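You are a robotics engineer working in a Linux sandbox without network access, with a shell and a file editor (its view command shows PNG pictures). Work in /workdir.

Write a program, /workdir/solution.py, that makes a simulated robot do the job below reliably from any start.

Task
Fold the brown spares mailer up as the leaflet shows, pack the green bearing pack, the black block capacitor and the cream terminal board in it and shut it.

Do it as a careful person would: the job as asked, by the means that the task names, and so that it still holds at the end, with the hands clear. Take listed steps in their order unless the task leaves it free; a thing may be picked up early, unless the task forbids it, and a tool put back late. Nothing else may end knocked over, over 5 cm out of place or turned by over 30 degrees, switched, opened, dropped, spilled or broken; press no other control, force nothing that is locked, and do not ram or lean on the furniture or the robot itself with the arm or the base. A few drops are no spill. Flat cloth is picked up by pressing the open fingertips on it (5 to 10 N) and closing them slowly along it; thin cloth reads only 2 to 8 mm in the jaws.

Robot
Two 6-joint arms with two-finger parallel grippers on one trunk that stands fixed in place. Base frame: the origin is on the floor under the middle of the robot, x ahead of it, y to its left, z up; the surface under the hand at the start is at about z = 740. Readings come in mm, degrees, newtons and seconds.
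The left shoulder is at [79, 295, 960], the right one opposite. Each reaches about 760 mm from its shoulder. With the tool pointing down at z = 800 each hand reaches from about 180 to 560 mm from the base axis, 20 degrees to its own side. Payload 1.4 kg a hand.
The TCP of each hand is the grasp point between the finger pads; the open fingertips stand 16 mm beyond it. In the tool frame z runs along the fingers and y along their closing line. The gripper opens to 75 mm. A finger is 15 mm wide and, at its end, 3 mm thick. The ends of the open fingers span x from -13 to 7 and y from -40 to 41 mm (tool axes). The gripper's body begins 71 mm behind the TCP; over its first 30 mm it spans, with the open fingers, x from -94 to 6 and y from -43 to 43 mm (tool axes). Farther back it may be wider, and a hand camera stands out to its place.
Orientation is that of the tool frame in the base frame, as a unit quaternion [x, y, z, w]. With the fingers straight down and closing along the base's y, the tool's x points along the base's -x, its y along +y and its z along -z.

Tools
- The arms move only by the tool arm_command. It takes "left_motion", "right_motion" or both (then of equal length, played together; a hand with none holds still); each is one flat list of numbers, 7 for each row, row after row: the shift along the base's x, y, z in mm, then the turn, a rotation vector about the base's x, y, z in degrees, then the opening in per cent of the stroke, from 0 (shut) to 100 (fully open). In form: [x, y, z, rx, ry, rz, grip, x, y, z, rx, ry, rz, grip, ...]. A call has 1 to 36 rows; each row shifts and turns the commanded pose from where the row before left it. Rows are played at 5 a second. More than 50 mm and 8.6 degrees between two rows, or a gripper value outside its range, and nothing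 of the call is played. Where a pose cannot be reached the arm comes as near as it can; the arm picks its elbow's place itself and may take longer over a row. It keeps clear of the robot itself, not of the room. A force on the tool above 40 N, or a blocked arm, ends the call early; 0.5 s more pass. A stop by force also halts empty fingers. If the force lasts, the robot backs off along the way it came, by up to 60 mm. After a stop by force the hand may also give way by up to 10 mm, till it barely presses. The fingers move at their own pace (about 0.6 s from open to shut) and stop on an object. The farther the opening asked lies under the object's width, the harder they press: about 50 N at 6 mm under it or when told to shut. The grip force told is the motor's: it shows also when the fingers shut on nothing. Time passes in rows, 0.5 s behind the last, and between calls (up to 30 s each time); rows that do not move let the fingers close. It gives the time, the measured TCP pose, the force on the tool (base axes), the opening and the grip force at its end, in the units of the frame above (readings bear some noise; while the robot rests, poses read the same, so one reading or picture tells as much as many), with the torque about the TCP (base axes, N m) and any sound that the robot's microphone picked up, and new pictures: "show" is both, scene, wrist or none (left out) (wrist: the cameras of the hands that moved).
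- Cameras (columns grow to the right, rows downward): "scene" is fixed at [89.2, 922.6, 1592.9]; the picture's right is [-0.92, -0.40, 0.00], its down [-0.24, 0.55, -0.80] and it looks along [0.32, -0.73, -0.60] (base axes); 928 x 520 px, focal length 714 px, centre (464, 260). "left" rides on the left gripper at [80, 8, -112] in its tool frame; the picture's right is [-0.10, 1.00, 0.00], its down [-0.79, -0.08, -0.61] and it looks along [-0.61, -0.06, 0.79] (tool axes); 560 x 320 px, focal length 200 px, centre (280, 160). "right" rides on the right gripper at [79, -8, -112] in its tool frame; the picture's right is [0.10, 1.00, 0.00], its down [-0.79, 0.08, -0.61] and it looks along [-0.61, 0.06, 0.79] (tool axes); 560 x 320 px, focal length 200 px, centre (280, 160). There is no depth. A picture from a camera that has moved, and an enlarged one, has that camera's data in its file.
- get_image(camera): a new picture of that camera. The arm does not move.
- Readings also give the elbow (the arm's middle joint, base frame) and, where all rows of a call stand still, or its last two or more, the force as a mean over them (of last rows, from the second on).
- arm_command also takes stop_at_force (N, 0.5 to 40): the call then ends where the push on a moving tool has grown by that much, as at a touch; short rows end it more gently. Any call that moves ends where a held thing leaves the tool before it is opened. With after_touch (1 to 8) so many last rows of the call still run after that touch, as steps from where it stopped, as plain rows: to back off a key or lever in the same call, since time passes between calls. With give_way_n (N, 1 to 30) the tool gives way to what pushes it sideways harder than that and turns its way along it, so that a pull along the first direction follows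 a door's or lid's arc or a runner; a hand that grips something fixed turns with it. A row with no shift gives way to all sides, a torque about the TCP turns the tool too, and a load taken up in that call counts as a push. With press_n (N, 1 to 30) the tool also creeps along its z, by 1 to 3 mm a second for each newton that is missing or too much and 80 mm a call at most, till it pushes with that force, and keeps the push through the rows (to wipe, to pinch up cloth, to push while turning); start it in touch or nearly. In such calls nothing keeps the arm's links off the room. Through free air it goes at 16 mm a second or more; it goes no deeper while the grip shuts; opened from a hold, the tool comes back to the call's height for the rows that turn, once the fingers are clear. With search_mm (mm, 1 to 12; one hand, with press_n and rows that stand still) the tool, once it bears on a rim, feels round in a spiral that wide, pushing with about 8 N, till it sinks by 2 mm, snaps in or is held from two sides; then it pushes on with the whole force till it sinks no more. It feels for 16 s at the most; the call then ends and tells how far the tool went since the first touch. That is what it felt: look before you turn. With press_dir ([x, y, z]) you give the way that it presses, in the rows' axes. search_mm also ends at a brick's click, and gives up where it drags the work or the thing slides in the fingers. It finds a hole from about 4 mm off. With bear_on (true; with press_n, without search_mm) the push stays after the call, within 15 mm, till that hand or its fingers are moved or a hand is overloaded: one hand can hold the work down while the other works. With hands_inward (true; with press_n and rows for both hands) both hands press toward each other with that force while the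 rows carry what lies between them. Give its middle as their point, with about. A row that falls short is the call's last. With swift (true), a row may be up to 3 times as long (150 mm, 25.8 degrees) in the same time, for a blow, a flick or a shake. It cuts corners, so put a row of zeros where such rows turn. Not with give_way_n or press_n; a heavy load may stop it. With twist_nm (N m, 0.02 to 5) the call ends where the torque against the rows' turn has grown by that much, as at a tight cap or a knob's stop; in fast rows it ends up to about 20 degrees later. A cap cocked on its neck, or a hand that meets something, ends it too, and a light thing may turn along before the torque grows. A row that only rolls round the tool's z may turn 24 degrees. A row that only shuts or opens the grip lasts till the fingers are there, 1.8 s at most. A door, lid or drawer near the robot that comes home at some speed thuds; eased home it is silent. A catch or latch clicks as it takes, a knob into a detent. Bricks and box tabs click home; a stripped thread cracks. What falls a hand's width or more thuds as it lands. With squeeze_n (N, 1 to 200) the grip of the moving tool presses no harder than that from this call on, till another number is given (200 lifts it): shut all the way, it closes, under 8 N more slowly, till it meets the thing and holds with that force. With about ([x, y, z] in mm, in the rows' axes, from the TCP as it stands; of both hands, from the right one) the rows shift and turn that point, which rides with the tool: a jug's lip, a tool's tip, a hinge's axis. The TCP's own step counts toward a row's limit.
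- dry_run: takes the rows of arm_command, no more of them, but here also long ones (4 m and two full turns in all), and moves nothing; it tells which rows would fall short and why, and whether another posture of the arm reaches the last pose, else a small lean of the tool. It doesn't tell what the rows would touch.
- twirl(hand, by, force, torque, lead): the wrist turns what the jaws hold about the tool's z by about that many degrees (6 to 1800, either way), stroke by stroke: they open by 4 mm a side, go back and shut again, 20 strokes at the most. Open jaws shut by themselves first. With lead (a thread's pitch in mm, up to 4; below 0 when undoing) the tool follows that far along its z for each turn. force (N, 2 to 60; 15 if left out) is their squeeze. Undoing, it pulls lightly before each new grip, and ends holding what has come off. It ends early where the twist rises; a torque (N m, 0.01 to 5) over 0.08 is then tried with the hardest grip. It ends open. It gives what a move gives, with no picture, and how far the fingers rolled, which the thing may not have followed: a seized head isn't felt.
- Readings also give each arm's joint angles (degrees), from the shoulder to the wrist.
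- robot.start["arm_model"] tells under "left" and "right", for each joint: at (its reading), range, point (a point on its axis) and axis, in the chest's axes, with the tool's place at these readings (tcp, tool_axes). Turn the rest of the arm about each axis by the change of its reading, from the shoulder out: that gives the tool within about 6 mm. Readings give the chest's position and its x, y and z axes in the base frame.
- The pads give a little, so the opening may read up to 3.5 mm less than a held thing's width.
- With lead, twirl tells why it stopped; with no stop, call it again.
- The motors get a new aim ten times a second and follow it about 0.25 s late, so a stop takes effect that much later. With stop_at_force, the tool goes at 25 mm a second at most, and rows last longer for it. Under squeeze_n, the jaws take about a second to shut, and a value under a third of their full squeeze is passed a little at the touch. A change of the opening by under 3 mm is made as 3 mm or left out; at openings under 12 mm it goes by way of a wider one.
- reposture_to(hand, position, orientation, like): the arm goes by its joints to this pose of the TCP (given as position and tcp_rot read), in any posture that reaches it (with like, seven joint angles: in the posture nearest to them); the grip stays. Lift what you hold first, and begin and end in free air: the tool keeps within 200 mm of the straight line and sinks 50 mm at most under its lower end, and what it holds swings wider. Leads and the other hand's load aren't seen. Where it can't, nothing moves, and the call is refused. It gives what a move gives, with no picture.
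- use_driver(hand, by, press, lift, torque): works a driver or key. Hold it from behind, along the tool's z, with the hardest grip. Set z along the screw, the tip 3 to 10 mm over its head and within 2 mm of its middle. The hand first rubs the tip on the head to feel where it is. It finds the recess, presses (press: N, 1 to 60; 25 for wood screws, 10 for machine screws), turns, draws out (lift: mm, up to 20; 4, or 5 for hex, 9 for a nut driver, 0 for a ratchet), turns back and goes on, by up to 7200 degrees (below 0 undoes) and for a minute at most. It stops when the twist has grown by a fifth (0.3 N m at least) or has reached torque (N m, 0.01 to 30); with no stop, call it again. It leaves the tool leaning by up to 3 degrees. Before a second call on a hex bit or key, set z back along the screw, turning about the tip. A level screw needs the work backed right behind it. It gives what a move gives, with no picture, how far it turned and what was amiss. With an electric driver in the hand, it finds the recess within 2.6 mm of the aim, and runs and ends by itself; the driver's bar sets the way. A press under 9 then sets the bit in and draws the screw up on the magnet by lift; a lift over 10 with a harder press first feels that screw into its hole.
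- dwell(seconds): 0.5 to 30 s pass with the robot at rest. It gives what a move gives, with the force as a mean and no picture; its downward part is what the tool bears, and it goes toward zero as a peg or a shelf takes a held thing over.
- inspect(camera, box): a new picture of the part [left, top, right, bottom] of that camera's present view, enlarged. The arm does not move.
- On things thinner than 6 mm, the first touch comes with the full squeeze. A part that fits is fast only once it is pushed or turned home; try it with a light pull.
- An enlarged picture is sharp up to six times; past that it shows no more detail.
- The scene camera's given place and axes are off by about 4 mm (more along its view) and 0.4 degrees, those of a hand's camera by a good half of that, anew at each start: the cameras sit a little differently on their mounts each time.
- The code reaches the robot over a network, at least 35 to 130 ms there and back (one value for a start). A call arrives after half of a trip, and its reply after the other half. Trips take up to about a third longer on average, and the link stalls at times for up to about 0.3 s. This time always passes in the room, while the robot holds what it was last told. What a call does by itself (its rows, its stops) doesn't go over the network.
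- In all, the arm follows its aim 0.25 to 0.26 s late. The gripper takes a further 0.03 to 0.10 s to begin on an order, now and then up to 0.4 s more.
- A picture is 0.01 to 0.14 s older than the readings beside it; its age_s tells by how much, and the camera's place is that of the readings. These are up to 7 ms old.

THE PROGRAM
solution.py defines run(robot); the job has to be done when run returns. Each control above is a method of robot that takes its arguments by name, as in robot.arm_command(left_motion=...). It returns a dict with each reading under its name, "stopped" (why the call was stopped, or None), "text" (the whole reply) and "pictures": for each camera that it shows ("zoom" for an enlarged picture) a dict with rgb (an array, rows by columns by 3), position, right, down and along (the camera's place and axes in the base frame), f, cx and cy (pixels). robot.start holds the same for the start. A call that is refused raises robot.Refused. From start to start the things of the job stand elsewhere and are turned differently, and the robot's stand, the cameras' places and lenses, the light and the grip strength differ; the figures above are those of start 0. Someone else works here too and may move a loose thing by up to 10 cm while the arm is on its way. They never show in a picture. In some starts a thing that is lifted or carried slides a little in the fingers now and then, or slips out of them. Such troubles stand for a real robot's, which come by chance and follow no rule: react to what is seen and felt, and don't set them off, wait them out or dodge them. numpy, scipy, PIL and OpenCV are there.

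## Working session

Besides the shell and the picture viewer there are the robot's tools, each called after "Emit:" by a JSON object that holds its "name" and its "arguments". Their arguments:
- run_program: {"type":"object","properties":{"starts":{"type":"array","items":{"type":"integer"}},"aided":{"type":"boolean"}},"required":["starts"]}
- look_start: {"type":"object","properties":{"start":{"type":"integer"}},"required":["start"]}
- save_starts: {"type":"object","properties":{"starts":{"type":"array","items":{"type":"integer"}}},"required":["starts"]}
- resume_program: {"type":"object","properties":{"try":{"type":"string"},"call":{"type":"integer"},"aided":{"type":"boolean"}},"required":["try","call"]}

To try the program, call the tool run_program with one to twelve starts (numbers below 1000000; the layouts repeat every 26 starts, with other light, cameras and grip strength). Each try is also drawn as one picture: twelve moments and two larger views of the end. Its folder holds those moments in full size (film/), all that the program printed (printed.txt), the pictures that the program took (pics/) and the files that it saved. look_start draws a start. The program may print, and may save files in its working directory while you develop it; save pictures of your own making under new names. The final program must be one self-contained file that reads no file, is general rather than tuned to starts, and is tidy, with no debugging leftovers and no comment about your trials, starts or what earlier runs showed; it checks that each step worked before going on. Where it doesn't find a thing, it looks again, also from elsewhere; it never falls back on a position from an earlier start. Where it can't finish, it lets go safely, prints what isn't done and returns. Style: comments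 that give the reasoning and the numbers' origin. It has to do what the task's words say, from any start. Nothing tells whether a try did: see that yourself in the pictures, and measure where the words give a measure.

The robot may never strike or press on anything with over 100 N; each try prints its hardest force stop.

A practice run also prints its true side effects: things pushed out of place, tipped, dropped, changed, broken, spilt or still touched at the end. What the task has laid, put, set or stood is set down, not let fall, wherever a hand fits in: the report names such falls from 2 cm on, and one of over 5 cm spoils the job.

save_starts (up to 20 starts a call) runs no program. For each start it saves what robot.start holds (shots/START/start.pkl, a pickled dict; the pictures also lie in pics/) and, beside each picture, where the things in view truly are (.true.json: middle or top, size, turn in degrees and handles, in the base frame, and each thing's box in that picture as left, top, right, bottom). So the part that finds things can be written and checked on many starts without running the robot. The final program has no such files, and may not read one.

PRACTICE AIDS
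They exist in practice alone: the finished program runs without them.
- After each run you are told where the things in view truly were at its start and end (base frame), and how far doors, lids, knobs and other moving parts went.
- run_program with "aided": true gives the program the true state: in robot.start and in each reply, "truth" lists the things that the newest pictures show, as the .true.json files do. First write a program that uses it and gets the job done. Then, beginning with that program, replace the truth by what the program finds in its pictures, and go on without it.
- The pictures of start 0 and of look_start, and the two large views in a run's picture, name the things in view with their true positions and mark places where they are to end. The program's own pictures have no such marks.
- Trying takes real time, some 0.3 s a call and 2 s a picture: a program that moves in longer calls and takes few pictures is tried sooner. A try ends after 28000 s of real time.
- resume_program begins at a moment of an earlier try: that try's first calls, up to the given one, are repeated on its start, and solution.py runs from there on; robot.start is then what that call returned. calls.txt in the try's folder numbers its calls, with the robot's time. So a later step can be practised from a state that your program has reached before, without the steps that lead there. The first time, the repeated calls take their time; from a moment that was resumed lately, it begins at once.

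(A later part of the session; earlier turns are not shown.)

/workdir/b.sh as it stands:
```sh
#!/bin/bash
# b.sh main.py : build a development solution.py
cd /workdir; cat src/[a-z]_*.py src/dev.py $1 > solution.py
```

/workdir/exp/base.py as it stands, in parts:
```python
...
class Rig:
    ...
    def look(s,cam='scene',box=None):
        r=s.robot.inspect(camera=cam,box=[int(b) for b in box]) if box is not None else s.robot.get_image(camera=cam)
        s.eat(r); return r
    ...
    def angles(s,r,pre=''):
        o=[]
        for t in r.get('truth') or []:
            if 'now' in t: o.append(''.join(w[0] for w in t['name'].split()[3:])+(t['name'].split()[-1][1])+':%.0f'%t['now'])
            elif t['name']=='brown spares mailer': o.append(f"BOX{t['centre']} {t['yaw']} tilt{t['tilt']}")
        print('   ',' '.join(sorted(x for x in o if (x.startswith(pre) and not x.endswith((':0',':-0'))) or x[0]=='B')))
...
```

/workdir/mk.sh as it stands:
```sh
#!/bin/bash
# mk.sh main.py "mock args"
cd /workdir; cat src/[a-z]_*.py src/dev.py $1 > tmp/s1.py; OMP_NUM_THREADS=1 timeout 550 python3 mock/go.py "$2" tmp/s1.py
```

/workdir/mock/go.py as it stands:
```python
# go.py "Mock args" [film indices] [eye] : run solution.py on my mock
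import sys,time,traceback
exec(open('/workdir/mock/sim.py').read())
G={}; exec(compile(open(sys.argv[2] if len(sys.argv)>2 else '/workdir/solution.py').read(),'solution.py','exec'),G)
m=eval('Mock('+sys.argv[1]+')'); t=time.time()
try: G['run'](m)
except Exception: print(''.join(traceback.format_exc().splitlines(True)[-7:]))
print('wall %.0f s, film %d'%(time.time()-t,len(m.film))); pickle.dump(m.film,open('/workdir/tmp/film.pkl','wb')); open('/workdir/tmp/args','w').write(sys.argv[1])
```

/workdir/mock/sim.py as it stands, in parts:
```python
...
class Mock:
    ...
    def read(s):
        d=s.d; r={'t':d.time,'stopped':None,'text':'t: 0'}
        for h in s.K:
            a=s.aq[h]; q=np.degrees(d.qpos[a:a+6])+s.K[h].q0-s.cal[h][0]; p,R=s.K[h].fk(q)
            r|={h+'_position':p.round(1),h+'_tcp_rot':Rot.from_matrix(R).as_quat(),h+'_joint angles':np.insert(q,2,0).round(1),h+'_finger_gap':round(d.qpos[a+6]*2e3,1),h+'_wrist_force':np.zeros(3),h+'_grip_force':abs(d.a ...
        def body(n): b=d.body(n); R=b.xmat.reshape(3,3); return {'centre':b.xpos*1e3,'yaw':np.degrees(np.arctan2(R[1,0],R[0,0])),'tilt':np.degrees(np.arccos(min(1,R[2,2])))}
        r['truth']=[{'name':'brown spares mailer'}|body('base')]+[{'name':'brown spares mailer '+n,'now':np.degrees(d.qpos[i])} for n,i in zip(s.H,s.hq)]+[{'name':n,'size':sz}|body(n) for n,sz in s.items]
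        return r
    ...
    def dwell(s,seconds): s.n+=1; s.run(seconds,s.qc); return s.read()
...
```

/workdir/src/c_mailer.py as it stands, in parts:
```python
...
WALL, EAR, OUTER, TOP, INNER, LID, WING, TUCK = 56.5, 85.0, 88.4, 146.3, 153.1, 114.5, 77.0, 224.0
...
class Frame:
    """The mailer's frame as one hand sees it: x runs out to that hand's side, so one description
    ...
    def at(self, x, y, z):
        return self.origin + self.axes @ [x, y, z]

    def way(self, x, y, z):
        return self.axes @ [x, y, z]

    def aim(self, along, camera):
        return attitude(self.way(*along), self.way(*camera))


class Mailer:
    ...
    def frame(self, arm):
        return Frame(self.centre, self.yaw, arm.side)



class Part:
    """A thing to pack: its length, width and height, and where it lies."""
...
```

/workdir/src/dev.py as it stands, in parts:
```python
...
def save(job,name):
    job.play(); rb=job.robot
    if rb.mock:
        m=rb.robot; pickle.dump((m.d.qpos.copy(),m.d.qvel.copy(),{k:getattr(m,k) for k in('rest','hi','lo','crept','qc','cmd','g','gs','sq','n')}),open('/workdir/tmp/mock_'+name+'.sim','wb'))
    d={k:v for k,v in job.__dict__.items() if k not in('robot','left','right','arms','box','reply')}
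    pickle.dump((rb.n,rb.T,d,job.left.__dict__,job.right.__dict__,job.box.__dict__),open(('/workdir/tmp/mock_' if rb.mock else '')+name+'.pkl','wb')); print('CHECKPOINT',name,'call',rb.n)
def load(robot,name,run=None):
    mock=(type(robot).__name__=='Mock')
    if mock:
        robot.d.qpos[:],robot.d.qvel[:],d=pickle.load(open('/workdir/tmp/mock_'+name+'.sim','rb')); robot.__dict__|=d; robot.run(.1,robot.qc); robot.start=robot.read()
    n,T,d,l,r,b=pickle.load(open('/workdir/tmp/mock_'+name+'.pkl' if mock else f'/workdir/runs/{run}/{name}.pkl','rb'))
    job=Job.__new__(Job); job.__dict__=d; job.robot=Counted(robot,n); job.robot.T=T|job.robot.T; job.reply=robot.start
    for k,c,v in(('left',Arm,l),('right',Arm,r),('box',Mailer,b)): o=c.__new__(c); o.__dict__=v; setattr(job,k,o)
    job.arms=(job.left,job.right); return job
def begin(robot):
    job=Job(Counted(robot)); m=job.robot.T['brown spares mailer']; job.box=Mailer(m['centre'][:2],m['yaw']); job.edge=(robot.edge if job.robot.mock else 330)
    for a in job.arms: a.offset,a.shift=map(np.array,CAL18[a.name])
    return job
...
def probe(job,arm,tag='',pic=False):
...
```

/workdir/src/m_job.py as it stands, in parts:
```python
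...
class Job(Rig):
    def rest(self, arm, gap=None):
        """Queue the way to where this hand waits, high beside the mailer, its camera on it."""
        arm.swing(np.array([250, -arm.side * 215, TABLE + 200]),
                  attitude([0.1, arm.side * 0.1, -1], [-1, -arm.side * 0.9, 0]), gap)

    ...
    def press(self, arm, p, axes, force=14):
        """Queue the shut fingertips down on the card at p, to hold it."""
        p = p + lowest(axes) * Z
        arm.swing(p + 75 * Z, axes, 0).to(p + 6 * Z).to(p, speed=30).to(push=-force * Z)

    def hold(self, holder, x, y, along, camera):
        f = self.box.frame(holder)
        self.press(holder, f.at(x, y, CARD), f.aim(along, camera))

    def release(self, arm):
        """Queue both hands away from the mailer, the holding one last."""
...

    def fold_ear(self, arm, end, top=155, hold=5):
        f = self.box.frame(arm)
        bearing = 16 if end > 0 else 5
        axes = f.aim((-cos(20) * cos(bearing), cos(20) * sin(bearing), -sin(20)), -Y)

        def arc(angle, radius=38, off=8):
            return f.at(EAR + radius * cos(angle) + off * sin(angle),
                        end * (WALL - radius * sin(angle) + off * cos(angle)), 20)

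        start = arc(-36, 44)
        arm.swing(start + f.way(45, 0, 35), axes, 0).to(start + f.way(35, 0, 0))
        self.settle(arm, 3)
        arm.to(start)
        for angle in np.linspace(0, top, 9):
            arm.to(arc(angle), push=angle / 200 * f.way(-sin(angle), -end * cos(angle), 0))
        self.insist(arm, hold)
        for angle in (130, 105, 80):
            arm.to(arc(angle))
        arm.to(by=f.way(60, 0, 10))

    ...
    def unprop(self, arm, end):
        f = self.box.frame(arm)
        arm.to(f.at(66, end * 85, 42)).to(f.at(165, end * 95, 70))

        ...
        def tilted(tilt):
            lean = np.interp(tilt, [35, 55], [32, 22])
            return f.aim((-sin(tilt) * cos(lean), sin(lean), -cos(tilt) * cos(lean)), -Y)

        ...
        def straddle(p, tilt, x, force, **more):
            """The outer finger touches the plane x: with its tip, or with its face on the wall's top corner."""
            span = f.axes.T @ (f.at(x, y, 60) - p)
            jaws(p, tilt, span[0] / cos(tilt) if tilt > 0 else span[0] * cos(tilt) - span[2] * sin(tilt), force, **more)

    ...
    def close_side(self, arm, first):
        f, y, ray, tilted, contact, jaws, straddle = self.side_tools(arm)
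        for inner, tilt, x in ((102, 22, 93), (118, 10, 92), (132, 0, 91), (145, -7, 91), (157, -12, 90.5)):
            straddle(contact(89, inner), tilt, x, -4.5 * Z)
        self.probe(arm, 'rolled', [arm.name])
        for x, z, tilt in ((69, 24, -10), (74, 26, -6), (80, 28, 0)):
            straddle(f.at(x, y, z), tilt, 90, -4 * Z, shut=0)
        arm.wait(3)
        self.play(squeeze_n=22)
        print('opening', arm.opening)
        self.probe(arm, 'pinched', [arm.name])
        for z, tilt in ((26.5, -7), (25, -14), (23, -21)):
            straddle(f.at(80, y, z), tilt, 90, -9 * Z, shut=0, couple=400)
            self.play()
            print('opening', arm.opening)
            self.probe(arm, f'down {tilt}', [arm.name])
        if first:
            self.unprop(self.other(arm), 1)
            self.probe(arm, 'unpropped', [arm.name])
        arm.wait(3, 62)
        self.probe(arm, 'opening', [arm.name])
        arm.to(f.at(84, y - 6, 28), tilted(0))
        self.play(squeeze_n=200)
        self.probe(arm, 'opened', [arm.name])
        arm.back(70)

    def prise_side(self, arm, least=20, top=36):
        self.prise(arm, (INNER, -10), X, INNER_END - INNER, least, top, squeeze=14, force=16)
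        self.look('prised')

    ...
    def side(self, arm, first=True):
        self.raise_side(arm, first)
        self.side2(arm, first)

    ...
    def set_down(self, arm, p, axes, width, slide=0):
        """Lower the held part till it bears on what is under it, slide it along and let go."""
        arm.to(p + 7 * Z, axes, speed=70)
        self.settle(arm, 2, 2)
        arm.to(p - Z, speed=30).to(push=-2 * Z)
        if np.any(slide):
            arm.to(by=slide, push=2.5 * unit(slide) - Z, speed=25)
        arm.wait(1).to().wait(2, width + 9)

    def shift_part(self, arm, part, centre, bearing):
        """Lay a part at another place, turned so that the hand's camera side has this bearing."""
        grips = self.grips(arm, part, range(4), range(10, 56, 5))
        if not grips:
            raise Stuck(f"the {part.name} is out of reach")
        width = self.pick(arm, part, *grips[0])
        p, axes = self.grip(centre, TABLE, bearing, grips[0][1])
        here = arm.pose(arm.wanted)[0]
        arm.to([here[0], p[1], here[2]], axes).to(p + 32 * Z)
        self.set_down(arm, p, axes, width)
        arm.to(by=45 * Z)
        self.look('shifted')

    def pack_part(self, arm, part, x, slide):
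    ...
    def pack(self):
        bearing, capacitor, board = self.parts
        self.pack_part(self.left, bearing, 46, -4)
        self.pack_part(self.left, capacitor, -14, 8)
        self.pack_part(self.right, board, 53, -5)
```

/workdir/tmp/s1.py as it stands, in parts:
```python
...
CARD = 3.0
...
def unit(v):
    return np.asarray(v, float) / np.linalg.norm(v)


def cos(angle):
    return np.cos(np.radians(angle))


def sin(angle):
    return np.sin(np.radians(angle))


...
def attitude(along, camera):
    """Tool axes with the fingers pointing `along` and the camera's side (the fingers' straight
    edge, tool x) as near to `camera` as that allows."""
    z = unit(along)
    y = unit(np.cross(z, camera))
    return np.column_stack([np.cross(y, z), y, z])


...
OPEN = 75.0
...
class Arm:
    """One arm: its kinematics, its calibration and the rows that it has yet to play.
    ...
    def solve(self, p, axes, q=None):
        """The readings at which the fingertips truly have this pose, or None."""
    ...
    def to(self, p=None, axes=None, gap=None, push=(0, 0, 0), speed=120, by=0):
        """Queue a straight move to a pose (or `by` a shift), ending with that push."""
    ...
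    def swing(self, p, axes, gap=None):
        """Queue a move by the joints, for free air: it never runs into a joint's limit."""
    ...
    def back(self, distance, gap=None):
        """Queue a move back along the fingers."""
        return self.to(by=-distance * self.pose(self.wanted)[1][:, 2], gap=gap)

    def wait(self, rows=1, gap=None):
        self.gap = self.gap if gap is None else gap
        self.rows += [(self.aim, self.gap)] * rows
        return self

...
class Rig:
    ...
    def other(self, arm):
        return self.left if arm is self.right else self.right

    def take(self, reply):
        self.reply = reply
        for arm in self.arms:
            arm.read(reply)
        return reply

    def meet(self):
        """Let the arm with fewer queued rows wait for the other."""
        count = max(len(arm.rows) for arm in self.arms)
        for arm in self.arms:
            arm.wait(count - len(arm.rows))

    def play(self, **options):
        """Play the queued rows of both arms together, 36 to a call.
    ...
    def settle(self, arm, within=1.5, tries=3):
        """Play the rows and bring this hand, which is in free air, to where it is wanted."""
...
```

View /workdir/tmp/m.png

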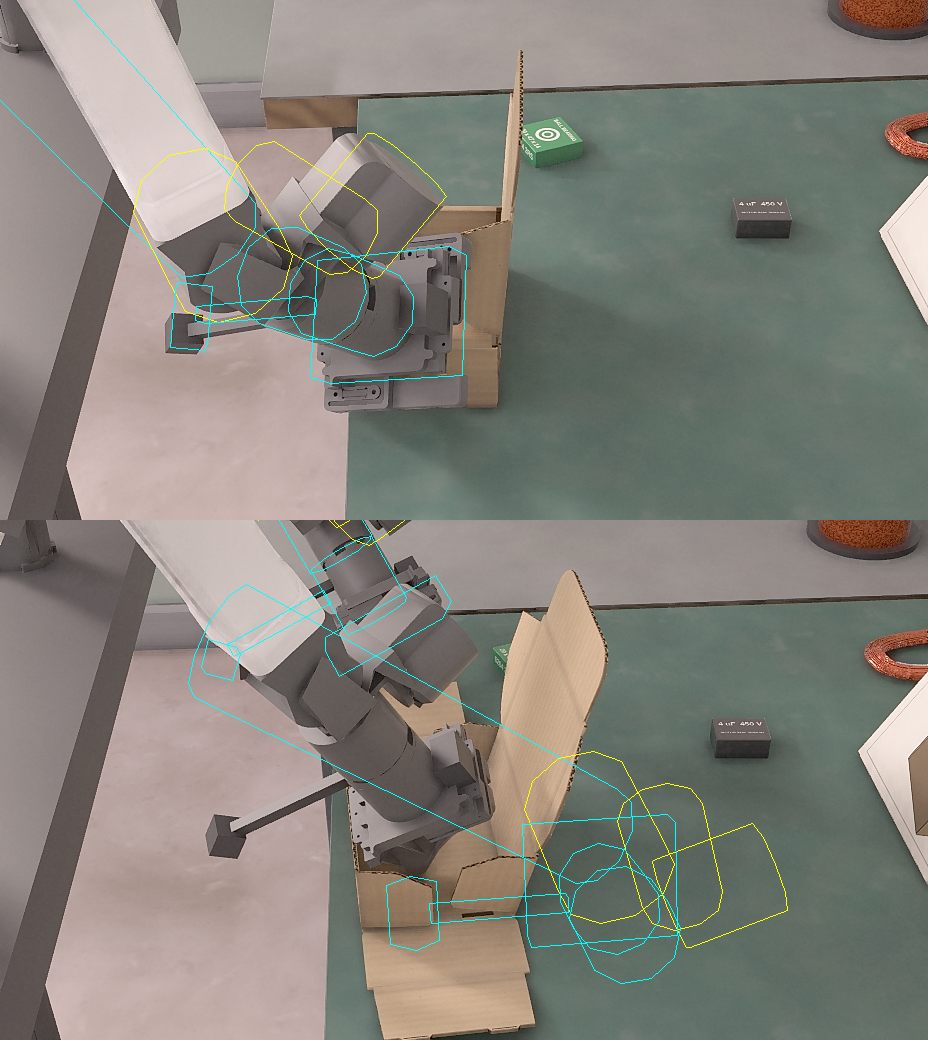

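```bash
cd /workdir && python3 - <<'E'
s=open('src/m_job.py').read()
s=s.replace("arm.to([here[0], p[1], here[2]], axes)","arm.to(np.array([here[0], p[1], here[2]]), axes)")
s=s.replace("""    def fold_ear(self""","""    def lean_lid_back(self, arm):
        f = self.box.frame(arm)
        upright, leaning = f.aim((-0.2, 0.14, -1), -Y), f.aim((-0.3, 0.55, -1), -Y)
        self.hold(arm, 20, -2, (-0.3, 0.55, -1), -Y)
        arm.to(axes=upright, push=np.r_[f.way(0, 3, -14), np.cross(f.way(0, 82, 85), f.way(0, 3.3, -3.3))]).wait(8)
        self.probe(arm, 'leaned', ['scene'])
        arm.to(axes=leaning, push=-14 * Z)

    def fold_ear(self""")
open('src/m_job.py','w').write(s)
E
cat > t/c.py <<'E'
def run(robot):
    job=begin(robot); job.rest(job.left); job.rest(job.right); job.look(); job.lean_lid_back(job.left); job.release(job.right); job.look('leaned'); job.pack(); save(job,'packed')
E
./mk.sh t/c.py "blank=(408,-9,-86),edge=330,rigid=True,angles={'lid':-2,'right lid wing':18},items=[('green bearing pack',(50,50,18),(523,263,-70)),('black block capacitor',(47,42,21),(697,124,-4)),('cream terminal board',(56,36,23),(407,-386,-152))]"
```

```text
      green bearing pack [-263.3  133.7    9. ] yaw 16 tilt 0
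      black block capacitor [-112.5  297.6   10.5] yaw 82 tilt 0
      cream terminal board [376.  -27.3  11.5] yaw -66 tilt 0
[] c1 t2 box(408,-9,-86,tilt0) BW89 FW90 LBE89 LFE90 LIW94 LOW90 LWT86 lid-2 RBE89 RFE90 RIW94 RLW18 ROW90 RWT86
[leaned] c2 t8 box(408,-9,-87,tilt0) lid-52
      f36 hits: base/Ltip 22, Lfinger/lid 13
      l tip [21.5 -3.1  4. ] miss [-1.7  1.1  1.9] F [  0.6   1.  -11.3] read [0. 0. 0.] dq [ 0.1 -0.2 -0.  -0.4 -0.2 -1.7]
[leaned] c3 t13 box(408,-9,-87,tilt0) lid-21
      f57 hits: base/Ltip 16, Lfinger/lid 5
picked green bearing pack 49.8 50.0 lean 20
[over] c7 t24 box(408,-9,-87,tilt0) 
      f109 hits: green bearing pack/Ltip 100
      l tip [48.7 -8.9 80.2] miss [-0.8  0.9  1.5] F [ 0.  -0.   0.4] read [0. 0. 0.] dq [ 0.  -0.1 -0.1 -0.  -0.   0. ]
[down] c9 t28 box(408,-9,-87,tilt0) 
      f124 hits: green bearing pack/Ltip 100
      l tip [40.  -4.1  9.9] miss [ 4.2  1.3 -1.1] F [0.6 0.3 0.6] read [0. 0. 0.] dq [-0.5  0.   0.2  0.   0.  -0.1]
      green bearing pack [-37.1  -4.1  12. ] yaw -91 tilt 0
[packed] c10 t31 box(408,-9,-87,tilt0) 
picked black block capacitor 41.8 42.0 lean 50
      black block capacitor [-200.5    9.    10.5] yaw 45 tilt 0
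[shifted] c16 t45 box(408,-9,-87,tilt0) 
      f200 hits: black block capacitor/Ltip 100
picked black block capacitor 46.8 47.0 lean 20
[over] c21 t59 box(408,-9,-87,tilt0) 
      f264 hits: black block capacitor/Ltip 100
      l tip [-11.3  -8.7  80.2] miss [-0.7  0.7  1.5] F [ 0.  -0.   0.3] read [0. 0. 0.] dq [ 0.  -0.1 -0.1 -0.   0.   0. ]
[down] c23 t63 box(408,-9,-87,tilt0) 
      f280 hits: black block capacitor/Ltip 100
      l tip [-4.2 -0.9 10.7] miss [ 0.4 -1.9 -2. ] F [-0.2 -0.1 -1. ] read [0. 0. 0.] dq [ 0.2  0.2  0.1  0.1  0.2 -0. ]
      green bearing pack [-41.8  -4.2  12. ] yaw -90 tilt 0
      black block capacitor [ 4.3 -2.5 13.5] yaw -90 tilt 0
[packed] c24 t67 box(408,-9,-87,tilt0) 
picked cream terminal board 55.8 56.0 lean 20
[over] c28 t80 box(408,-9,-87,tilt0) 
      f358 hits: cream terminal board/Rtip 100
      r tip [55.6 -9.  80.4] miss [-0.6  1.   1.3] F [ 0.  -0.   0.4] read [0. 0. 0.] dq [ 0.  -0.1 -0.1  0.   0.  -0. ]
[down] c30 t84 box(408,-9,-87,tilt0) 
      f373 hits: cream terminal board/Rtip 100
      r tip [44.8  0.2 10.2] miss [ 5.  -2.7 -1.4] F [ 0.9 -0.3  1.2] read [0. 0. 0.] dq [-0.4  0.1  0.1  0.9  0.1 -0. ]
      cream terminal board [42.3 -0.2 14.5] yaw 90 tilt 0
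[packed] c31 t87 box(408,-9,-87,tilt0) 
Traceback (most recent call last):
  File "/workdir/mock/go.py", line 6, in <module>
    try: G['run'](m)
         ~~~~~~~~^^^
  File "solution.py", line 1004, in run
  File "solution.py", line 972, in save
_pickle.PicklingError: Can't pickle <class 'Part'>: attribute lookup Part on builtins failed

wall 20 s, film 388
```

```bash
cd /workdir && python3 - <<'E'
s=open('src/dev.py').read()
s=s.replace("if k not in('robot','left','right','arms','box','reply')}","if k not in('robot','left','right','arms','box','reply','parts')}")
s=s.replace("job.arms=(job.left,job.right); return job","job.arms=(job.left,job.right); job.parts=[Part('green bearing pack',(50,50,18)),Part('black block capacitor',(47,42,21)),Part('cream terminal board',(56,36,23))]; return job")
open('src/dev.py','w').write(s)
s=open('src/m_job.py').read()
s=s.replace("push=2.5 * unit(slide) - Z","push=1.2 * unit(slide) - Z")
open('src/m_job.py','w').write(s)
E
cat > t/a.py <<'E'
def run(robot):
    job=load(robot,'s1','045_start18')
    job.lean_lid_back(job.left)
    job.side(job.right,False); save(job,'s2')
    job.pack(); save(job,'packed')
E
./b.sh t/a.py
```

```text
(no output)
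```

Emit:
{"name": "resume_program", "arguments": {"try": "045_start18", "call": 149, "aided": true}}

```text
start 18: the program ran to its end; ended at 426 s after 81 calls; force stops 0; side effects: none; picture: runs/047_start18/film.png
truly, at the start (base frame, mm): brown spares mailer middle [469.0, -72.0, 741.0], turned -87.0 degrees; green bearing pack middle [523.0, 262.0, 749.0], turned -70.0 degrees; brown spares mailer inside top [473.0, -72.0, 743.0], turned -87.0 degrees; black block capacitor middle [696.0, 104.0, 750.0], turned 13.0 degrees; cream terminal board middle [407.0, -386.0, 751.0], turned -152.0 degrees; brown spares mailer right front ear middle [391.0, -186.0, 741.0], turned to -0.0 degrees (shut 90.0, open 0.0); brown spares mailer front wall middle [384.0, -76.0, 741.0], turned to 0.0 degrees (shut 90.0, open 0.0); brown spares mailer right outer wall middle [475.0, -189.0, 741.0], turned to -0.0 degrees (shut 90.0, open 0.0); brown spares mailer left front ear middle [380.0, 33.0, 741.0], turned to -0.0 degrees (shut 90.0, open 0.0); brown spares mailer right wall top middle [477.0, -222.0, 741.0], turned to 0.0 degrees (shut 90.0, open 0.0); brown spares mailer right inner wall middle [478.0, -254.0, 741.0], turned to 0.0 degrees (shut 90.0, open 0.0); brown spares mailer left outer wall middle [463.0, 45.0, 741.0], turned to -0.0 degrees (shut 90.0, open 0.0); brown spares mailer right back ear middle [559.0, -178.0, 741.0], turned to 0.0 degrees (shut 90.0, open 0.0); brown spares mailer back wall middle [555.0, -68.0, 741.0], turned to -0.0 degrees (shut 90.0, open 0.0); brown spares mailer left wall top middle [462.0, 78.0, 741.0], turned to 0.0 degrees (shut 90.0, open 0.0); brown spares mailer left inner wall middle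 [460.0, 109.0, 741.0], turned to 0.0 degrees (shut 90.0, open 0.0)
truly, at the end (base frame, mm): brown spares mailer middle [382.0, 6.0, 741.0], turned -85.0 degrees; green bearing pack middle [378.0, 54.0, 752.0], turned -175.0 degrees; brown spares mailer inside top [386.0, 7.0, 743.0], turned -85.0 degrees; black block capacitor middle [382.0, -2.0, 753.0], turned -174.0 degrees; cream terminal board middle [388.0, -43.0, 754.0], turned 5.0 degrees; brown spares mailer left wall top middle [374.0, 91.0, 800.0], turned to 82.0 degrees (shut 90.0, open 0.0); brown spares mailer left lid wing middle [440.0, 110.0, 855.0], turned to 0.1 degrees (shut 90.0, open 0.0); brown spares mailer left front ear middle [343.0, 89.0, 769.0], turned to 89.5 degrees (shut 90.0, open 0.0); brown spares mailer right wall top middle [389.0, -78.0, 800.0], turned to 82.2 degrees (shut 90.0, open 0.0); brown spares mailer left outer wall middle [374.0, 95.0, 771.0], turned to 89.6 degrees (shut 90.0, open 0.0); brown spares mailer left inner wall middle [375.0, 88.0, 772.0], turned to 97.2 degrees (shut 90.0, open 0.0); brown spares mailer right lid wing middle [450.0, -85.0, 856.0], turned to 16.6 degrees (shut 90.0, open 0.0); brown spares mailer right outer wall middle [389.0, -82.0, 771.0], turned to 89.6 degrees (shut 90.0, open 0.0); brown spares mailer right inner wall middle [388.0, -75.0, 772.0], turned to 97.1 degrees (shut 90.0, open 0.0); brown spares mailer left back ear middle [406.0, 94.0, 770.0], turned to 89.5 degrees (shut 90.0, open 0.0); brown spares mailer front wall middle [325.0, 2.0, 770.0], turned to 89.3 degrees (shut 90.0, open 0.0)
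truly, parts that move: brown spares mailer right front ear turns from 90 (shut) to 0 (open) degrees: -0 at the start, -0 to 90 on the way, 89.5 at the end; brown spares mailer front wall turns from 90 (shut) to 0 (open) degrees: 0 at the start, 0 to 89.3 on the way, 89.3 at the end; brown spares mailer right outer wall turns from 90 (shut) to 0 (open) degrees: -0 at the start, -0 to 90.5 on the way, 89.6 at the end; brown spares mailer left front ear turns from 90 (shut) to 0 (open) degrees: -0 at the start, -0 to 89.5 on the way, 89.5 at the end; brown spares mailer right wall top turns from 90 (shut) to 0 (open) degrees: 0 at the start, -0.2 to 98.6 on the way, 82.2 at the end; brown spares mailer right inner wall turns from 90 (shut) to 0 (open) degrees: 0 at the start, 0 to 100.8 on the way, 97.1 at the end; brown spares mailer left outer wall turns from 90 (shut) to 0 (open) degrees: -0 at the start, -0 to 89.6 on the way, 89.6 at the end; brown spares mailer right back ear turns from 90 (shut) to 0 (open) degrees: 0 at the start, 0 to 90 on the way, 89.5 at the end
6. ] F [ 1.8 -1.6 -0.7] read [ -7.1   4.7 -10.3] dq [ 0.3 -0.6  0.  -1.4  1.5 -1.3]
opening 15.0
[down -14] c169 t324 box(401,0,-94,tilt0) 
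      r tip [ 87.7 -20.   21.4] miss [2.9 4.6 5.8] F [ 1.5 -2.5  3. ] read [ -4.2   0.3 -10. ] dq [ 0.7 -0.4  0.2 -0.4  3.1 -1.2]
opening 20.6
[down -21] c171 t326 box(401,0,-94,tilt0) RIW98 RWT82
      r tip [ 89.3 -19.9  21.1] miss [3.  4.5 5.9] F [ 0.7 -1.6  1. ] read [-7.7  1.9 -9.3] dq [ 0.6 -0.4  0.3 -0.4  2.9 -1.3]
[opening] c173 t328 box(400,0,-94,tilt7) 
      r tip [104.1 -24.8  23.8] miss [-11.9  10.3   3.2] F [-0.4  0.4 -4.5] read [ -3.9   1.1 -11.3] dq [ 0.4 -0.7  0.5 -3.9  0.9  0.1]
[opened] c175 t329 box(381,7,-85,tilt0) BW89
      r tip [ 93.1 -14.2  30.3] miss [-3.1 -0.9 -2.3] F [-0.8  0.8 -1.6] read [ 4.1 -4.   2.5] dq [ 0.2  0.2  0.4 -1.1 -0.6 -0. ]
[side] c177 t333 box(381,7,-85,tilt0) 
CHECKPOINT s2 call 177
picked green bearing pack 49.3 50.0 lean 20
[over] c187 t349 box(381,7,-85,tilt0) 
      l tip [49.  -8.8 82.2] miss [-1.   0.8 -0.5] F [-0.4  0.3 -0.4] read [-2.1  0.8  4.4] dq [-0.1 -0.1  0.3 -0.7 -0.2  0. ]
[down] c192 t354 box(381,7,-85,tilt0) 
      l tip [44.7 -5.2  9.8] miss [-1.   2.  -1.1] F [-0.4  0.5 -1.3] read [-3.8  4.3 -1.7] dq [ 0.   0.2  0.  -0.7  0.2 -0.2]
      green bearing pack [-47.1   1.1  12. ] yaw -90 tilt 0
[packed] c194 t357 box(381,7,-85,tilt0) 
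picked black block capacitor 33.2 42.0 lean 50
      black block capacitor [-200.4   15.5   10. ] yaw 45 tilt 0
[shifted] c204 t378 box(381,7,-85,tilt0) 
picked black block capacitor 46.2 47.0 lean 20
[over] c210 t393 box(381,7,-85,tilt0) 
      l tip [-13.6  -8.1  81.9] miss [ 1.5  0.1 -0.2] F [ 0.5 -0.2  1.1] read [-7.   5.8  0.4] dq [-0.1  0.3 -0.5  0.8  0.3  0.3]
[down] c214 t397 box(381,7,-85,tilt0) 
      l tip [-7.5 -1.1 11.7] miss [ 3.7 -1.6 -3. ] F [ 0.6 -0.2  0. ] read [ 2.8 -1.9  1.6] dq [ 0.   0.4 -0.2  0.8  0.5  0.1]
      black block capacitor [ 9.1  0.2 13. ] yaw -89 tilt 0
[packed] c216 t401 box(381,7,-85,tilt0) 
picked cream terminal board 54.9 56.0 lean 20
[over] c224 t417 box(381,7,-85,tilt0) 
      r tip [54.5 -9.3 80. ] miss [0.5 1.3 1.8] F [ 0.4 -0.1  1.5] read [-3.9  6.5  0. ] dq [-0.2 -0.  -0.4  0.2  0.1  0.8]
[down] c228 t422 box(382,6,-85,tilt0) lid-14
      r tip [45.9  1.3 12.4] miss [ 2.9 -4.6 -3.6] F [-0.2  0.  -2.1] read [-2.8  4.4 -3.4] dq [ 0.   0.2  0.6  0.2  0.  -0.3]
      cream terminal board [48.4  2.8 14. ] yaw 90 tilt 0
[packed] c230 t426 box(382,6,-85,tilt0) 
CHECKPOINT packed call 230
```

```bash
cd /workdir; head -22 runs/047_start18/printed.txt; python3 - <<'E'
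import cv2,numpy as np,glob
r=lambda i:cv2.resize(i,(660,int(660*i.shape[0]/i.shape[1])),interpolation=cv2.INTER_AREA)
g=lambda n:r((255*(cv2.imread(f'runs/047_start18/z{n}.png')/255.)**.7).astype('u1'))
L=np.vstack([g(171),g(173),g(230)]);R=np.vstack([g(175),g(224)]); h=max(len(L),len(R))
p=lambda i:np.vstack([i,np.zeros((h-len(i),660,3),'u1')])
cv2.imwrite('tmp/m.png',np.hstack([p(L),p(R)]))
E
```

```text
[leaned] c151 t298 box(401,-2,-95,tilt2) BW83 FW88 LBE90 LFE90 LIW97 LOW90 LWT82 lid-22 RBE86 RFE82
      l tip [25.  -6.1  4.1] miss [-5.1  3.1  1.8] F [  0.3   0.8 -10.5] read [ -2.6   9.5 -15.4] dq [ 0.2  0.2 -0.7 -0.5 -1.  -2.1]
felt -1.4077182689832752
hover miss [-3.9  1.6  0.2]
      green bearing pack [-274.6   98.4    9. ] yaw 25 tilt 0
      black block capacitor [-151.3  283.9   10. ] yaw 91 tilt 0
      cream terminal board [382.   39.4  11. ] yaw -57 tilt 0
[under] c159 t308 box(401,-2,-95,tilt0) BW88 RIW17 ROW3 RWT2
under miss [ 4.3 -3.9 -1.1]
[propped] c161 t316 box(401,-2,-95,tilt0) lid-8 RBE90 RFE90 RIW35 RLW17 ROW89 RWT59
CHECKPOINT propright call 161
[rolled] c163 t319 box(402,4,-95,tilt0) RIW60 RWT99
      r tip [ 79.3 -17.5  23.6] miss [6.9 3.  5.8] F [ 1.3 -0.9  0.7] read [-5.1  2.4 -3.9] dq [ 0.  -0.6  0.1  1.   2.3 -0. ]
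opening 14.7
[pinched] c165 t322 box(397,-7,-93,tilt0) RIW101 RWT71
      r tip [ 81.9 -17.7  24.1] miss [-2.6  4.4  3.9] F [ 0.6 -1.4  1.2] read [ 2.8 -2.7 -0.5] dq [ 0.3 -0.2 -0.5 -0.2  0.9 -0.5]
  !! 166 heard: click, click
opening 11.5
[down -7] c167 t323 box(397,-6,-94,tilt0) RWT80
      r tip [ 85.1 -19.4  21.4] miss [-2.6  7.6  6. ] F [ 1.8 -1.6 -0.7] read [ -7.1   4.7 -10.3] dq [ 0.3 -0.6  0.  -1.4  1.5 -1.3]
opening 15.0
[down -14] c169 t324 box(401,0,-94,tilt0) 
```

View /workdir/tmp/m.png

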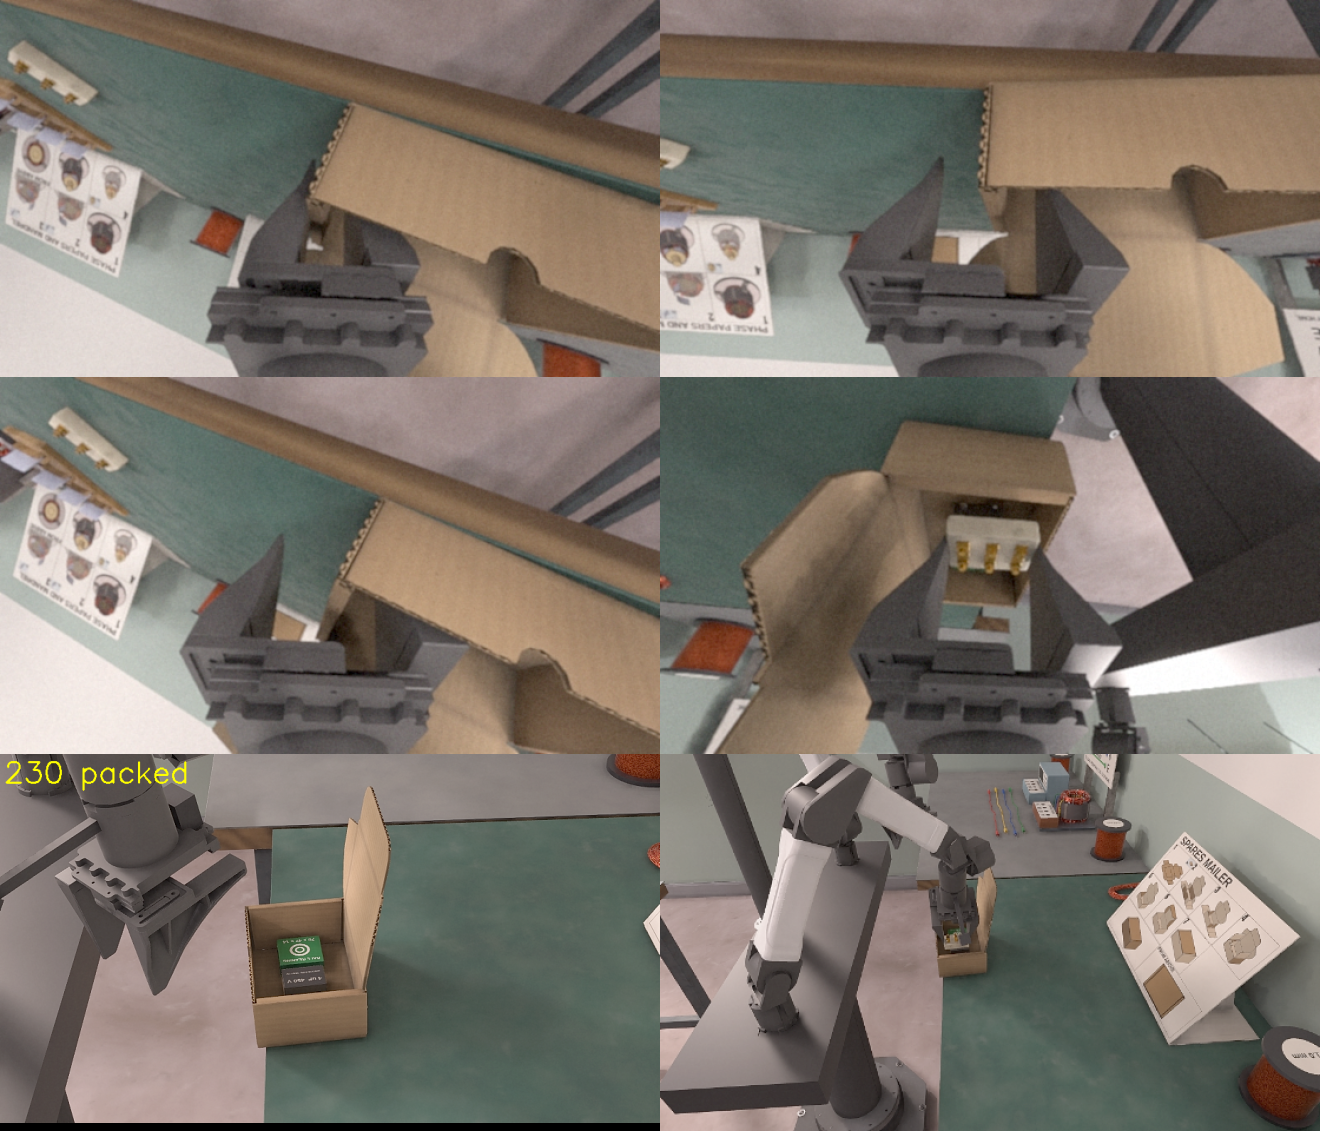

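```bash
cd /workdir && cat > tmp/ik.py <<'E'
import pickle,glob
exec(''.join(open(f).read() for f in sorted(glob.glob('src/[a-c]_*.py'))))
np.set_printoptions(precision=0,suppress=True,linewidth=200)
st=pickle.load(open('shots/18/start.pkl','rb')); a=Arm(st,'right'); print(a.low,a.high)
f=Frame((410,0),-90,1)
def tk(lam,phi,x,r,al,sg):
    u=f.way(0,-sin(lam),cos(lam)); t=f.way(0,-sin(lam+phi),cos(lam+phi))
    return f.at(x,58,59.5)+109.5*u+r*t, attitude(-f.way(1,0,0)*cos(al)-t*sin(al),sg*t)
for sg in(1,-1):
  for al in(0,15,30,45,60):
    q=None; out=[]
    for lam,phi in((-10,0),(0,25),(5,50),(5,80),(5,105),(28,90),(50,70),(50,100)):
        p,ax=tk(lam,phi,55,28,al,sg); q2=a.solve(p,ax,q)
        if q2 is None:
            for s in range(20):
                q2=a.solve(p,ax,np.random.uniform(a.low,a.high))
                if q2 is not None: break
        q=q2; out.append(q)
    print('cam',sg,'alpha',al); print('   ',*out)
print('wing')
for tilt in(0,10,20,30):
    print(tilt,*[a.solve(f.at(x,y,122),f.aim((-cos(tilt),0,-sin(tilt)),-Z)) for x,y in((160,110),(113,110),(78,40),(28,48))])
E
OMP_NUM_THREADS=1 timeout 300 python3 tmp/ik.py
```

```text
[-147.  -87.    3.  -87.    3. -117.] [172. 117. 174.  87. 177. 117.]
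cam 1 alpha 0
    None None None [  9.  50. 114. -75.   9.  95.] [  9.  49. 115. -74.   9.  70.] [ 10.  47. 126. -83.  10.  62.] None None
cam 1 alpha 15
    None [  8.  36. 115. -18.  20. 113.] [  9.  37. 126. -50.  23. 103.] [  9.  44. 128. -79.  24.  92.] None None None None
cam 1 alpha 30
    [  8.  44.  80.  51.  30. 107.] [ 10.  26. 116.  -0.  35. 106.] [ 11.  25. 135. -43.  40. 100.] [ 12.  39. 140. -85.  42.  92.] None None None None
cam 1 alpha 45
    [ 11.  45.  68.  66.  44. 105.] [ 13.  19. 115.  11.  52. 106.] [ 16.  15. 141. -38.  59. 101.] None None None None None
cam 1 alpha 60
    [ 14.  49.  52.  80.  59. 107.] [ 19.  14. 112.  21.  69. 108.] [ 24.   7. 143. -30.  80. 104.] None None None None None
cam -1 alpha 0
    [  8.  41. 108. -59.   8.  10.] [  9.  33. 126. -69.   9. -25.] [ 10.  34. 136. -79.  10. -55.] None None None None None
cam -1 alpha 15
    [ 10.  38.  84.  32.  17. -52.] [ 13.  19. 122. -14.  23. -60.] [ 15.  19. 142. -52.  28. -72.] None None None None None
cam -1 alpha 30
    [ 14.  43.  66.  58.  30. -63.] [ 18.  13. 117.   4.  40. -65.] [ 22.   9. 145. -42.  50. -74.] None None None None None
cam -1 alpha 45
    [ 18.  50.  45.  77.  45. -65.] [ 24.  12. 111.  16.  58. -64.] [ 31.   4. 144. -33.  72. -72.] None None None None None
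cam -1 alpha 60
    None [ 31.  14. 103.  27.  76. -61.] [ 40.   4. 139. -23.  94. -68.] None None None None None
wing
0 None None [  6.  48. 122. -80.   6.   0.] [ 13.  50. 118. -77.  13.   0.]
10 [  -4.   61.   62.   78.   11. -112.] [  2.  51.  81.  38.  10. -79.] [  7.  35. 114.  -5.  12. -54.] [ 14.  38. 114. -26.  17. -35.]
20 [ -2.  52.  70.  63.  20. -96.] [  4.  48.  79.  43.  20. -79.] [ 10.  32. 108.  15.  22. -64.] [ 16.  34. 107.   1.  26. -50.]
30 [  1.  48.  72.  59.  30. -89.] [  6.  46.  76.  47.  31. -77.] [ 12.  31. 103.  26.  32. -66.] [ 19.  33. 100.  17.  35. -56.]
```

```bash
cd /workdir
python3 - <<'E'
s=open('src/m_job.py').read()
a=s.index("        for z, tilt in ((26.5, -7)"); b=s.index("    def prise_side(")
s=s[:a]+"""        clicks = 0
        for z, tilt in ((26.5, -7), (25, -14), (23, -21)):
            straddle(f.at(80, y, z), tilt, 90, -9 * Z, shut=0, couple=400)
            self.play()
            clicks += self.reply['text'].count('click')
            print('opening', arm.opening, 'clicks', clicks)
            self.probe(arm, f'down {tilt}', [arm.name])
            if clicks >= 2:
                break
        here = arm.pose()[0]
        arm.to(here, tilted(0), push=-2 * Z)
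        if first:
            self.unprop(self.other(arm), 1)
        self.probe(arm, 'unpropped', [arm.name])
        arm.wait(2, 50).to().back(70)
        self.play(squeeze_n=200)

"""+s[b:]
s=s.replace("f.aim((-0.2, 0.14, -1), -Y)","f.aim((-0.2, 0.03, -1), -Y)").replace("self.hold(arm, 20, -2,","self.hold(arm, 20, 0,")
s=s.replace("""        self.pack_part(self.left, bearing, 46, -4)
        self.pack_part(self.left, capacitor, -14, 8)
        self.pack_part(self.right, board, 53, -5)
""","""        self.pack_part(self.left, bearing, -3, 0)
        self.pack_part(self.left, capacitor, 50, -8)
        self.pack_part(self.right, board, 54, -8)

    # ---- the lid

    def lid_tools(self, arm):
        f = self.box.frame(arm)

        def ray(angle):
            \"\"\"Along a panel of the lid that is turned so far from upright toward the front.\"\"\"
            return f.way(0, -sin(angle), cos(angle))

        def on_lid(x, height, lid):
            return f.at(x, WALL + 1, LID - WALL + CARD / 2) + height * ray(lid)

        return f, ray, on_lid

    def fold_wing(self, arm):
        f, ray, on_lid = self.lid_tools(arm)
        lid = self.box.angles['lid']
        up, front = ray(lid), ray(lid + 90)
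        axes = attitude(f.way(-cos(20), 0, 0) - up * sin(20), -up)
        self.hold_part(self.other(arm))

        def jaws(x, ahead, gap, push=(0, 0, 0), speed=80):
            \"\"\"`ahead` is how far the front finger's pad is in front of the lid.\"\"\"
            arm.to(on_lid(x, 58, lid) + (ahead - gap / 2) * front, axes, gap, push, speed)

        arm.swing(on_lid(175, 70, lid) - 30 * front, axes, 30)
        jaws(113, -16, 30)
        self.settle(arm, 3)
        for angle in (0, 20, 40, 60, 80, 100, 120):
            ahead = 37 * sin(angle) - 3 * cos(angle) + np.interp(angle, [0, 20, 60, 100], [0, 10, 8, 0])
            jaws(WING + 37 * cos(angle) + 2 * sin(angle), ahead, max(30, ahead + np.interp(angle, [70, 120], [20, 3])),
                 min(2.8, angle / 10) * (f.way(-sin(angle), 0, 0) + max(0, cos(angle)) * front))
        self.probe(arm, 'wing 120', [arm.name, 'scene'])
        jaws(42, 30, 32, f.way(-2, 0, 0))
        jaws(27, 28, 30, f.way(-2, 0, 0))
        jaws(27, 21.5, 23)
        self.probe(arm, 'wing pinched', [arm.name, 'scene'])
        print('opening', arm.opening)
        self.take(self.robot.dwell(seconds=6))
        jaws(27, 40, 48)
        jaws(30, 64, OPEN)
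        jaws(130, 64, OPEN, speed=150)
        self.release(arm)
        self.look('wing')

    def hold_part(self, holder):
        f = self.box.frame(holder)
        self.press(holder, f.at(8, -6, CARD + 18), f.aim((-0.45, 0.62, -1), X), 12)

    def crease_tuck(self, arm):
        f, ray, on_lid = self.lid_tools(arm)
        lid = self.box.angles['lid']

        def pose(lid, tuck, out=0):
            along = ray(lid + tuck)
            axes = attitude(f.way(-cos(30), 0, 0) - along * sin(30), along)
            return on_lid(50, TUCK - LID, lid) + 24 * along - out * axes[:, 2], axes

        arm.swing(*pose(lid, 0, 70), 40).to(*pose(lid, 0, 35))
        self.settle(arm, 3)
        arm.to(*pose(lid, 0)).wait(3, 0)
        self.probe(arm, 'tuck pinched', [arm.name, 'scene'])
        for tuck in np.linspace(0, 95, 9)[1:]:
            lean = np.interp(tuck, [0, 60], [lid, -13])
            arm.to(*pose(lean, tuck), push=np.r_[-3 * Z - 1.3 * ray(90), 170 * np.cross(ray(0), ray(90))])
        self.probe(arm, 'tuck folded', [arm.name, 'scene'])
        self.take(self.robot.dwell(seconds=6))
        arm.to(*pose(-8, 75)).to(*pose(-5, 56)).wait(2, 30).back(50)
        self.look('tuck')

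    def shut_lid(self, arm):
        helper = self.other(arm)
        f, ray, on_lid = self.lid_tools(arm)
        g, _, on_top = self.lid_tools(helper)
        lid0, tuck0 = self.box.angles['lid'], self.box.angles['tuck']

        def touch(p, normal, axes, clear):
            reach = max(-normal @ axes @ [x, y, 0] for x in (-8, 5) for y in (-2.5, 2.5))
            return p + (CARD / 2 + reach + clear) * normal, axes

        def on_tuck(lid, tuck, clear=0):
            axes = f.aim((-0.4, np.interp(lid + tuck, [70, 170], [0.4, 1.05]), -1), -Y)
            return touch(on_lid(15, TUCK - LID, lid) + 35 * ray(lid + tuck), ray(lid + tuck - 90), axes, clear)

        def on_back(lid, clear=0):
            return touch(on_top(38, 62, lid), ray(lid - 90), g.aim((-1, 0.25, -0.7), -Y), clear)

        def drive(lid, tuck, share=1):
            \"\"\"The push that gives both creases their moments.\"\"\"
            normal = 4.2 * np.clip((tuck - tuck0) / 45, 0.15, 1)
            moment = share * np.clip(9 * (lid - lid0), 0, 177)
            along = (moment - normal * (35 + 110 * cos(tuck))) / (110 * sin(tuck))
            arm.to(*on_tuck(lid, tuck), push=normal * ray(lid + tuck + 90) + along * ray(lid + tuck), speed=50)

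        arm.swing(*on_tuck(lid0, tuck0, 45), 0).to(*on_tuck(lid0, tuck0, 12))
        self.settle(arm, 2.5)
        for lid, tuck in ((lid0, tuck0), (lid0 + 5, tuck0 + 14), (8, 84), (20, 95), (32, 102), (44, 106)):
            drive(lid, tuck)
        self.probe(arm, 'half', [helper.name, 'scene'])
        p, axes = on_back(44, 25)
        helper.swing(p + g.way(90, 0, 50), axes, 0).to(p).to(*on_back(44), push=2.5 * ray(134), speed=50)
        self.probe(helper, 'helper on', [helper.name, 'scene'])
        for lid, tuck in ((48, 112), (54, 118), (62, 118), (69, 117)):
            drive(lid, tuck, 0.3)
            helper.to(*on_back(lid), push=2.8 * ray(lid + 90), speed=50)
            self.meet()
        self.probe(arm, 'entered', [arm.name, 'scene'])
        arm.to(*on_tuck(69, 100, 0)).back(60)
        helper.to(*on_back(74), push=3.5 * ray(164), speed=30)
        self.probe(helper, 'left', [arm.name, 'scene'])
        for lid in (80, 86, 90):
            helper.to(*on_back(lid), push=-6 * Z, speed=30)
        helper.to(push=-10 * Z)
        self.probe(helper, 'shut', [arm.name, 'scene'])
        self.take(self.robot.dwell(seconds=8))
        helper.to().to(by=g.way(30, 0, 60))
        for hand in self.arms:
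            self.rest(hand)
        self.look('released')
        self.take(self.robot.dwell(seconds=5))
        self.look('later')
""")
open('src/m_job.py','w').write(s)
E
cat > t/c.py <<'E'
def run(robot):
    job=begin(robot); job.rest(job.left); job.rest(job.right); job.look(); job.fold_wing(job.right); job.fold_wing(job.left); save(job,'wings'); job.crease_tuck(job.right); job.shut_lid(job.right)
E
./mk.sh t/c.py "blank=(408,0,-90),edge=330,rigid=True,angles={'lid':-10,'right lid wing':17},items=[('green bearing pack',(50,50,18),(406,-3,0)),('black block capacitor',(47,42,21),(406,44,0)),('cream terminal board',(56,36,23),(406,-47,0))]"
```

```text
      green bearing pack [ 3. -2. 12.] yaw 90 tilt 0
      black block capacitor [-44.   -2.   13.5] yaw 90 tilt 0
      cream terminal board [47.  -2.  14.5] yaw 90 tilt 0
[] c1 t2 box(408,-0,-90,tilt0) BW89 FW90 LBE89 LFE90 LIW94 LOW90 LWT86 lid-10 RBE89 RFE90 RIW94 RLW17 ROW90 RWT86
[wing 120] c3 t9 box(408,1,-90,tilt0) lid-6 RLW123
      f37 hits: front wall/Lfinger 13, green bearing pack/Ltip 57, Rlid wing/Rtip 6
      r tip [ 62.6  53.1 120. ] miss [-2.1  0.2 -0.7] F [-3.7  0.3 -0.8] read [0. 0. 0.] dq [ 0.3  0.1 -0.1 -0.4  0.2 -0. ]
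[wing pinched] c4 t10 box(408,1,-90,tilt0) lid-9 RLW155
      f42 hits: front wall/Lfinger 12, green bearing pack/Ltip 33, lid/Rfinger 4, lid/Rtip 10, Rfinger/tuck 32, Rlid wing/Rtip 9
      r tip [ 28.7  57.5 117.9] miss [-1.4  0.3  0.3] F [-0.4  0.1  0.3] read [0. 0. 0.] dq [ 0.1  0.2 -0.1 -0.5 -0.3  0.5]
opening 23.4
      green bearing pack [-4.1 -8.  12. ] yaw 102 tilt 0
      black block capacitor [-52.4  -3.   13.5] yaw 102 tilt 0
      cream terminal board [53.2 -0.5 14.5] yaw 101 tilt 0
[wing] c6 t21 box(408,1,-90,tilt0) lid-4 RLW90
      f68 hits: front wall/Lfinger 14, green bearing pack/Ltip 31, lid/Rfinger 0, lid/Rtip 3, Rfinger/Rlid wing 1, Rfinger/tuck 0, Rlid wing/Rtip 3
[wing 120] c8 t28 box(407,-1,-89,tilt0) LLW122 lid-0
      f97 hits: front wall/Rfinger 42, green bearing pack/Rtip 58, Llid wing/Ltip 4
      l tip [ 64.6  48.9 119.1] miss [-3.4 -0.7 -0.6] F [-4.1  0.3 -0.9] read [0. 0. 0.] dq [ 0.4  0.1 -0.1 -0.4  0.   0. ]
[wing pinched] c9 t29 box(408,-1,-90,tilt0) LLW155 lid-4
      f102 hits: front wall/Rfinger 14, green bearing pack/Rtip 34, Llid wing/Ltip 8, Ltip/lid 13
      l tip [ 30.   51.9 116.8] miss [-2.   0.4  1.2] F [-0.6  0.2  0.3] read [0. 0. 0.] dq [ 0.1  0.1 -0.1 -0.6 -0.3  0.4]
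opening 23.4
      green bearing pack [ 10.5 -10.2  12. ] yaw 100 tilt 0
      cream terminal board [52.9 -0.5 14.5] yaw 99 tilt 0
[wing] c11 t40 box(408,-1,-90,tilt0) LLW91 lid0
      f128 hits: front wall/Rfinger 14, green bearing pack/Rtip 33, Lfinger/Llid wing 1, Llid wing/Ltip 3, Ltip/lid 2
CHECKPOINT wings call 11
[tuck pinched] c14 t48 box(414,0,-90,tilt0) lid3 tuck-2
      f160 hits: Rtip/tuck 119
      r tip [ 51.3  53.6 191.1] miss [-0.6 -2.8  1.9] F [ 0.7 -1.4  0.3] read [0. 0. 0.] dq [ 0.1 -0.1 -0.1  1.1 -0.5 -0.5]
[tuck folded] c15 t51 box(475,3,-84,tilt2) lid34 tuck45
      f178 hits: lid/Rtip 123, Rtip/tuck 312
      r tip [ 53.3 -13.2 154.6] miss [-1.2 -1.3 14.9] F [ 1.6 -0.7  0.6] read [0. 0. 0.] dq [-0.2 -0.7 -0.3 -2.3 -1.8  0.9]
      green bearing pack [ 10.5 -29.9  12. ] yaw 90 tilt 0
      black block capacitor [-37.  -31.1  13.5] yaw 91 tilt 0
      cream terminal board [ 60.7 -26.9  14.5] yaw 90 tilt 0
[tuck] c17 t60 box(503,23,-84,tilt0) lid19 tuck22
      f191 hits: lid/Rtip 76, Rtip/tuck 216
    try: G['run'](m)
         ~~~~~~~~^^^
  File "solution.py", line 1128, in run
  File "solution.py", line 1018, in shut_lid
  File "solution.py", line 228, in swing
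    raise OutOfReach(f"the {self.name} hand can't reach {np.round(p)}")
OutOfReach: the right hand can't reach [543.  12. 963.]

wall 57 s, film 192
```

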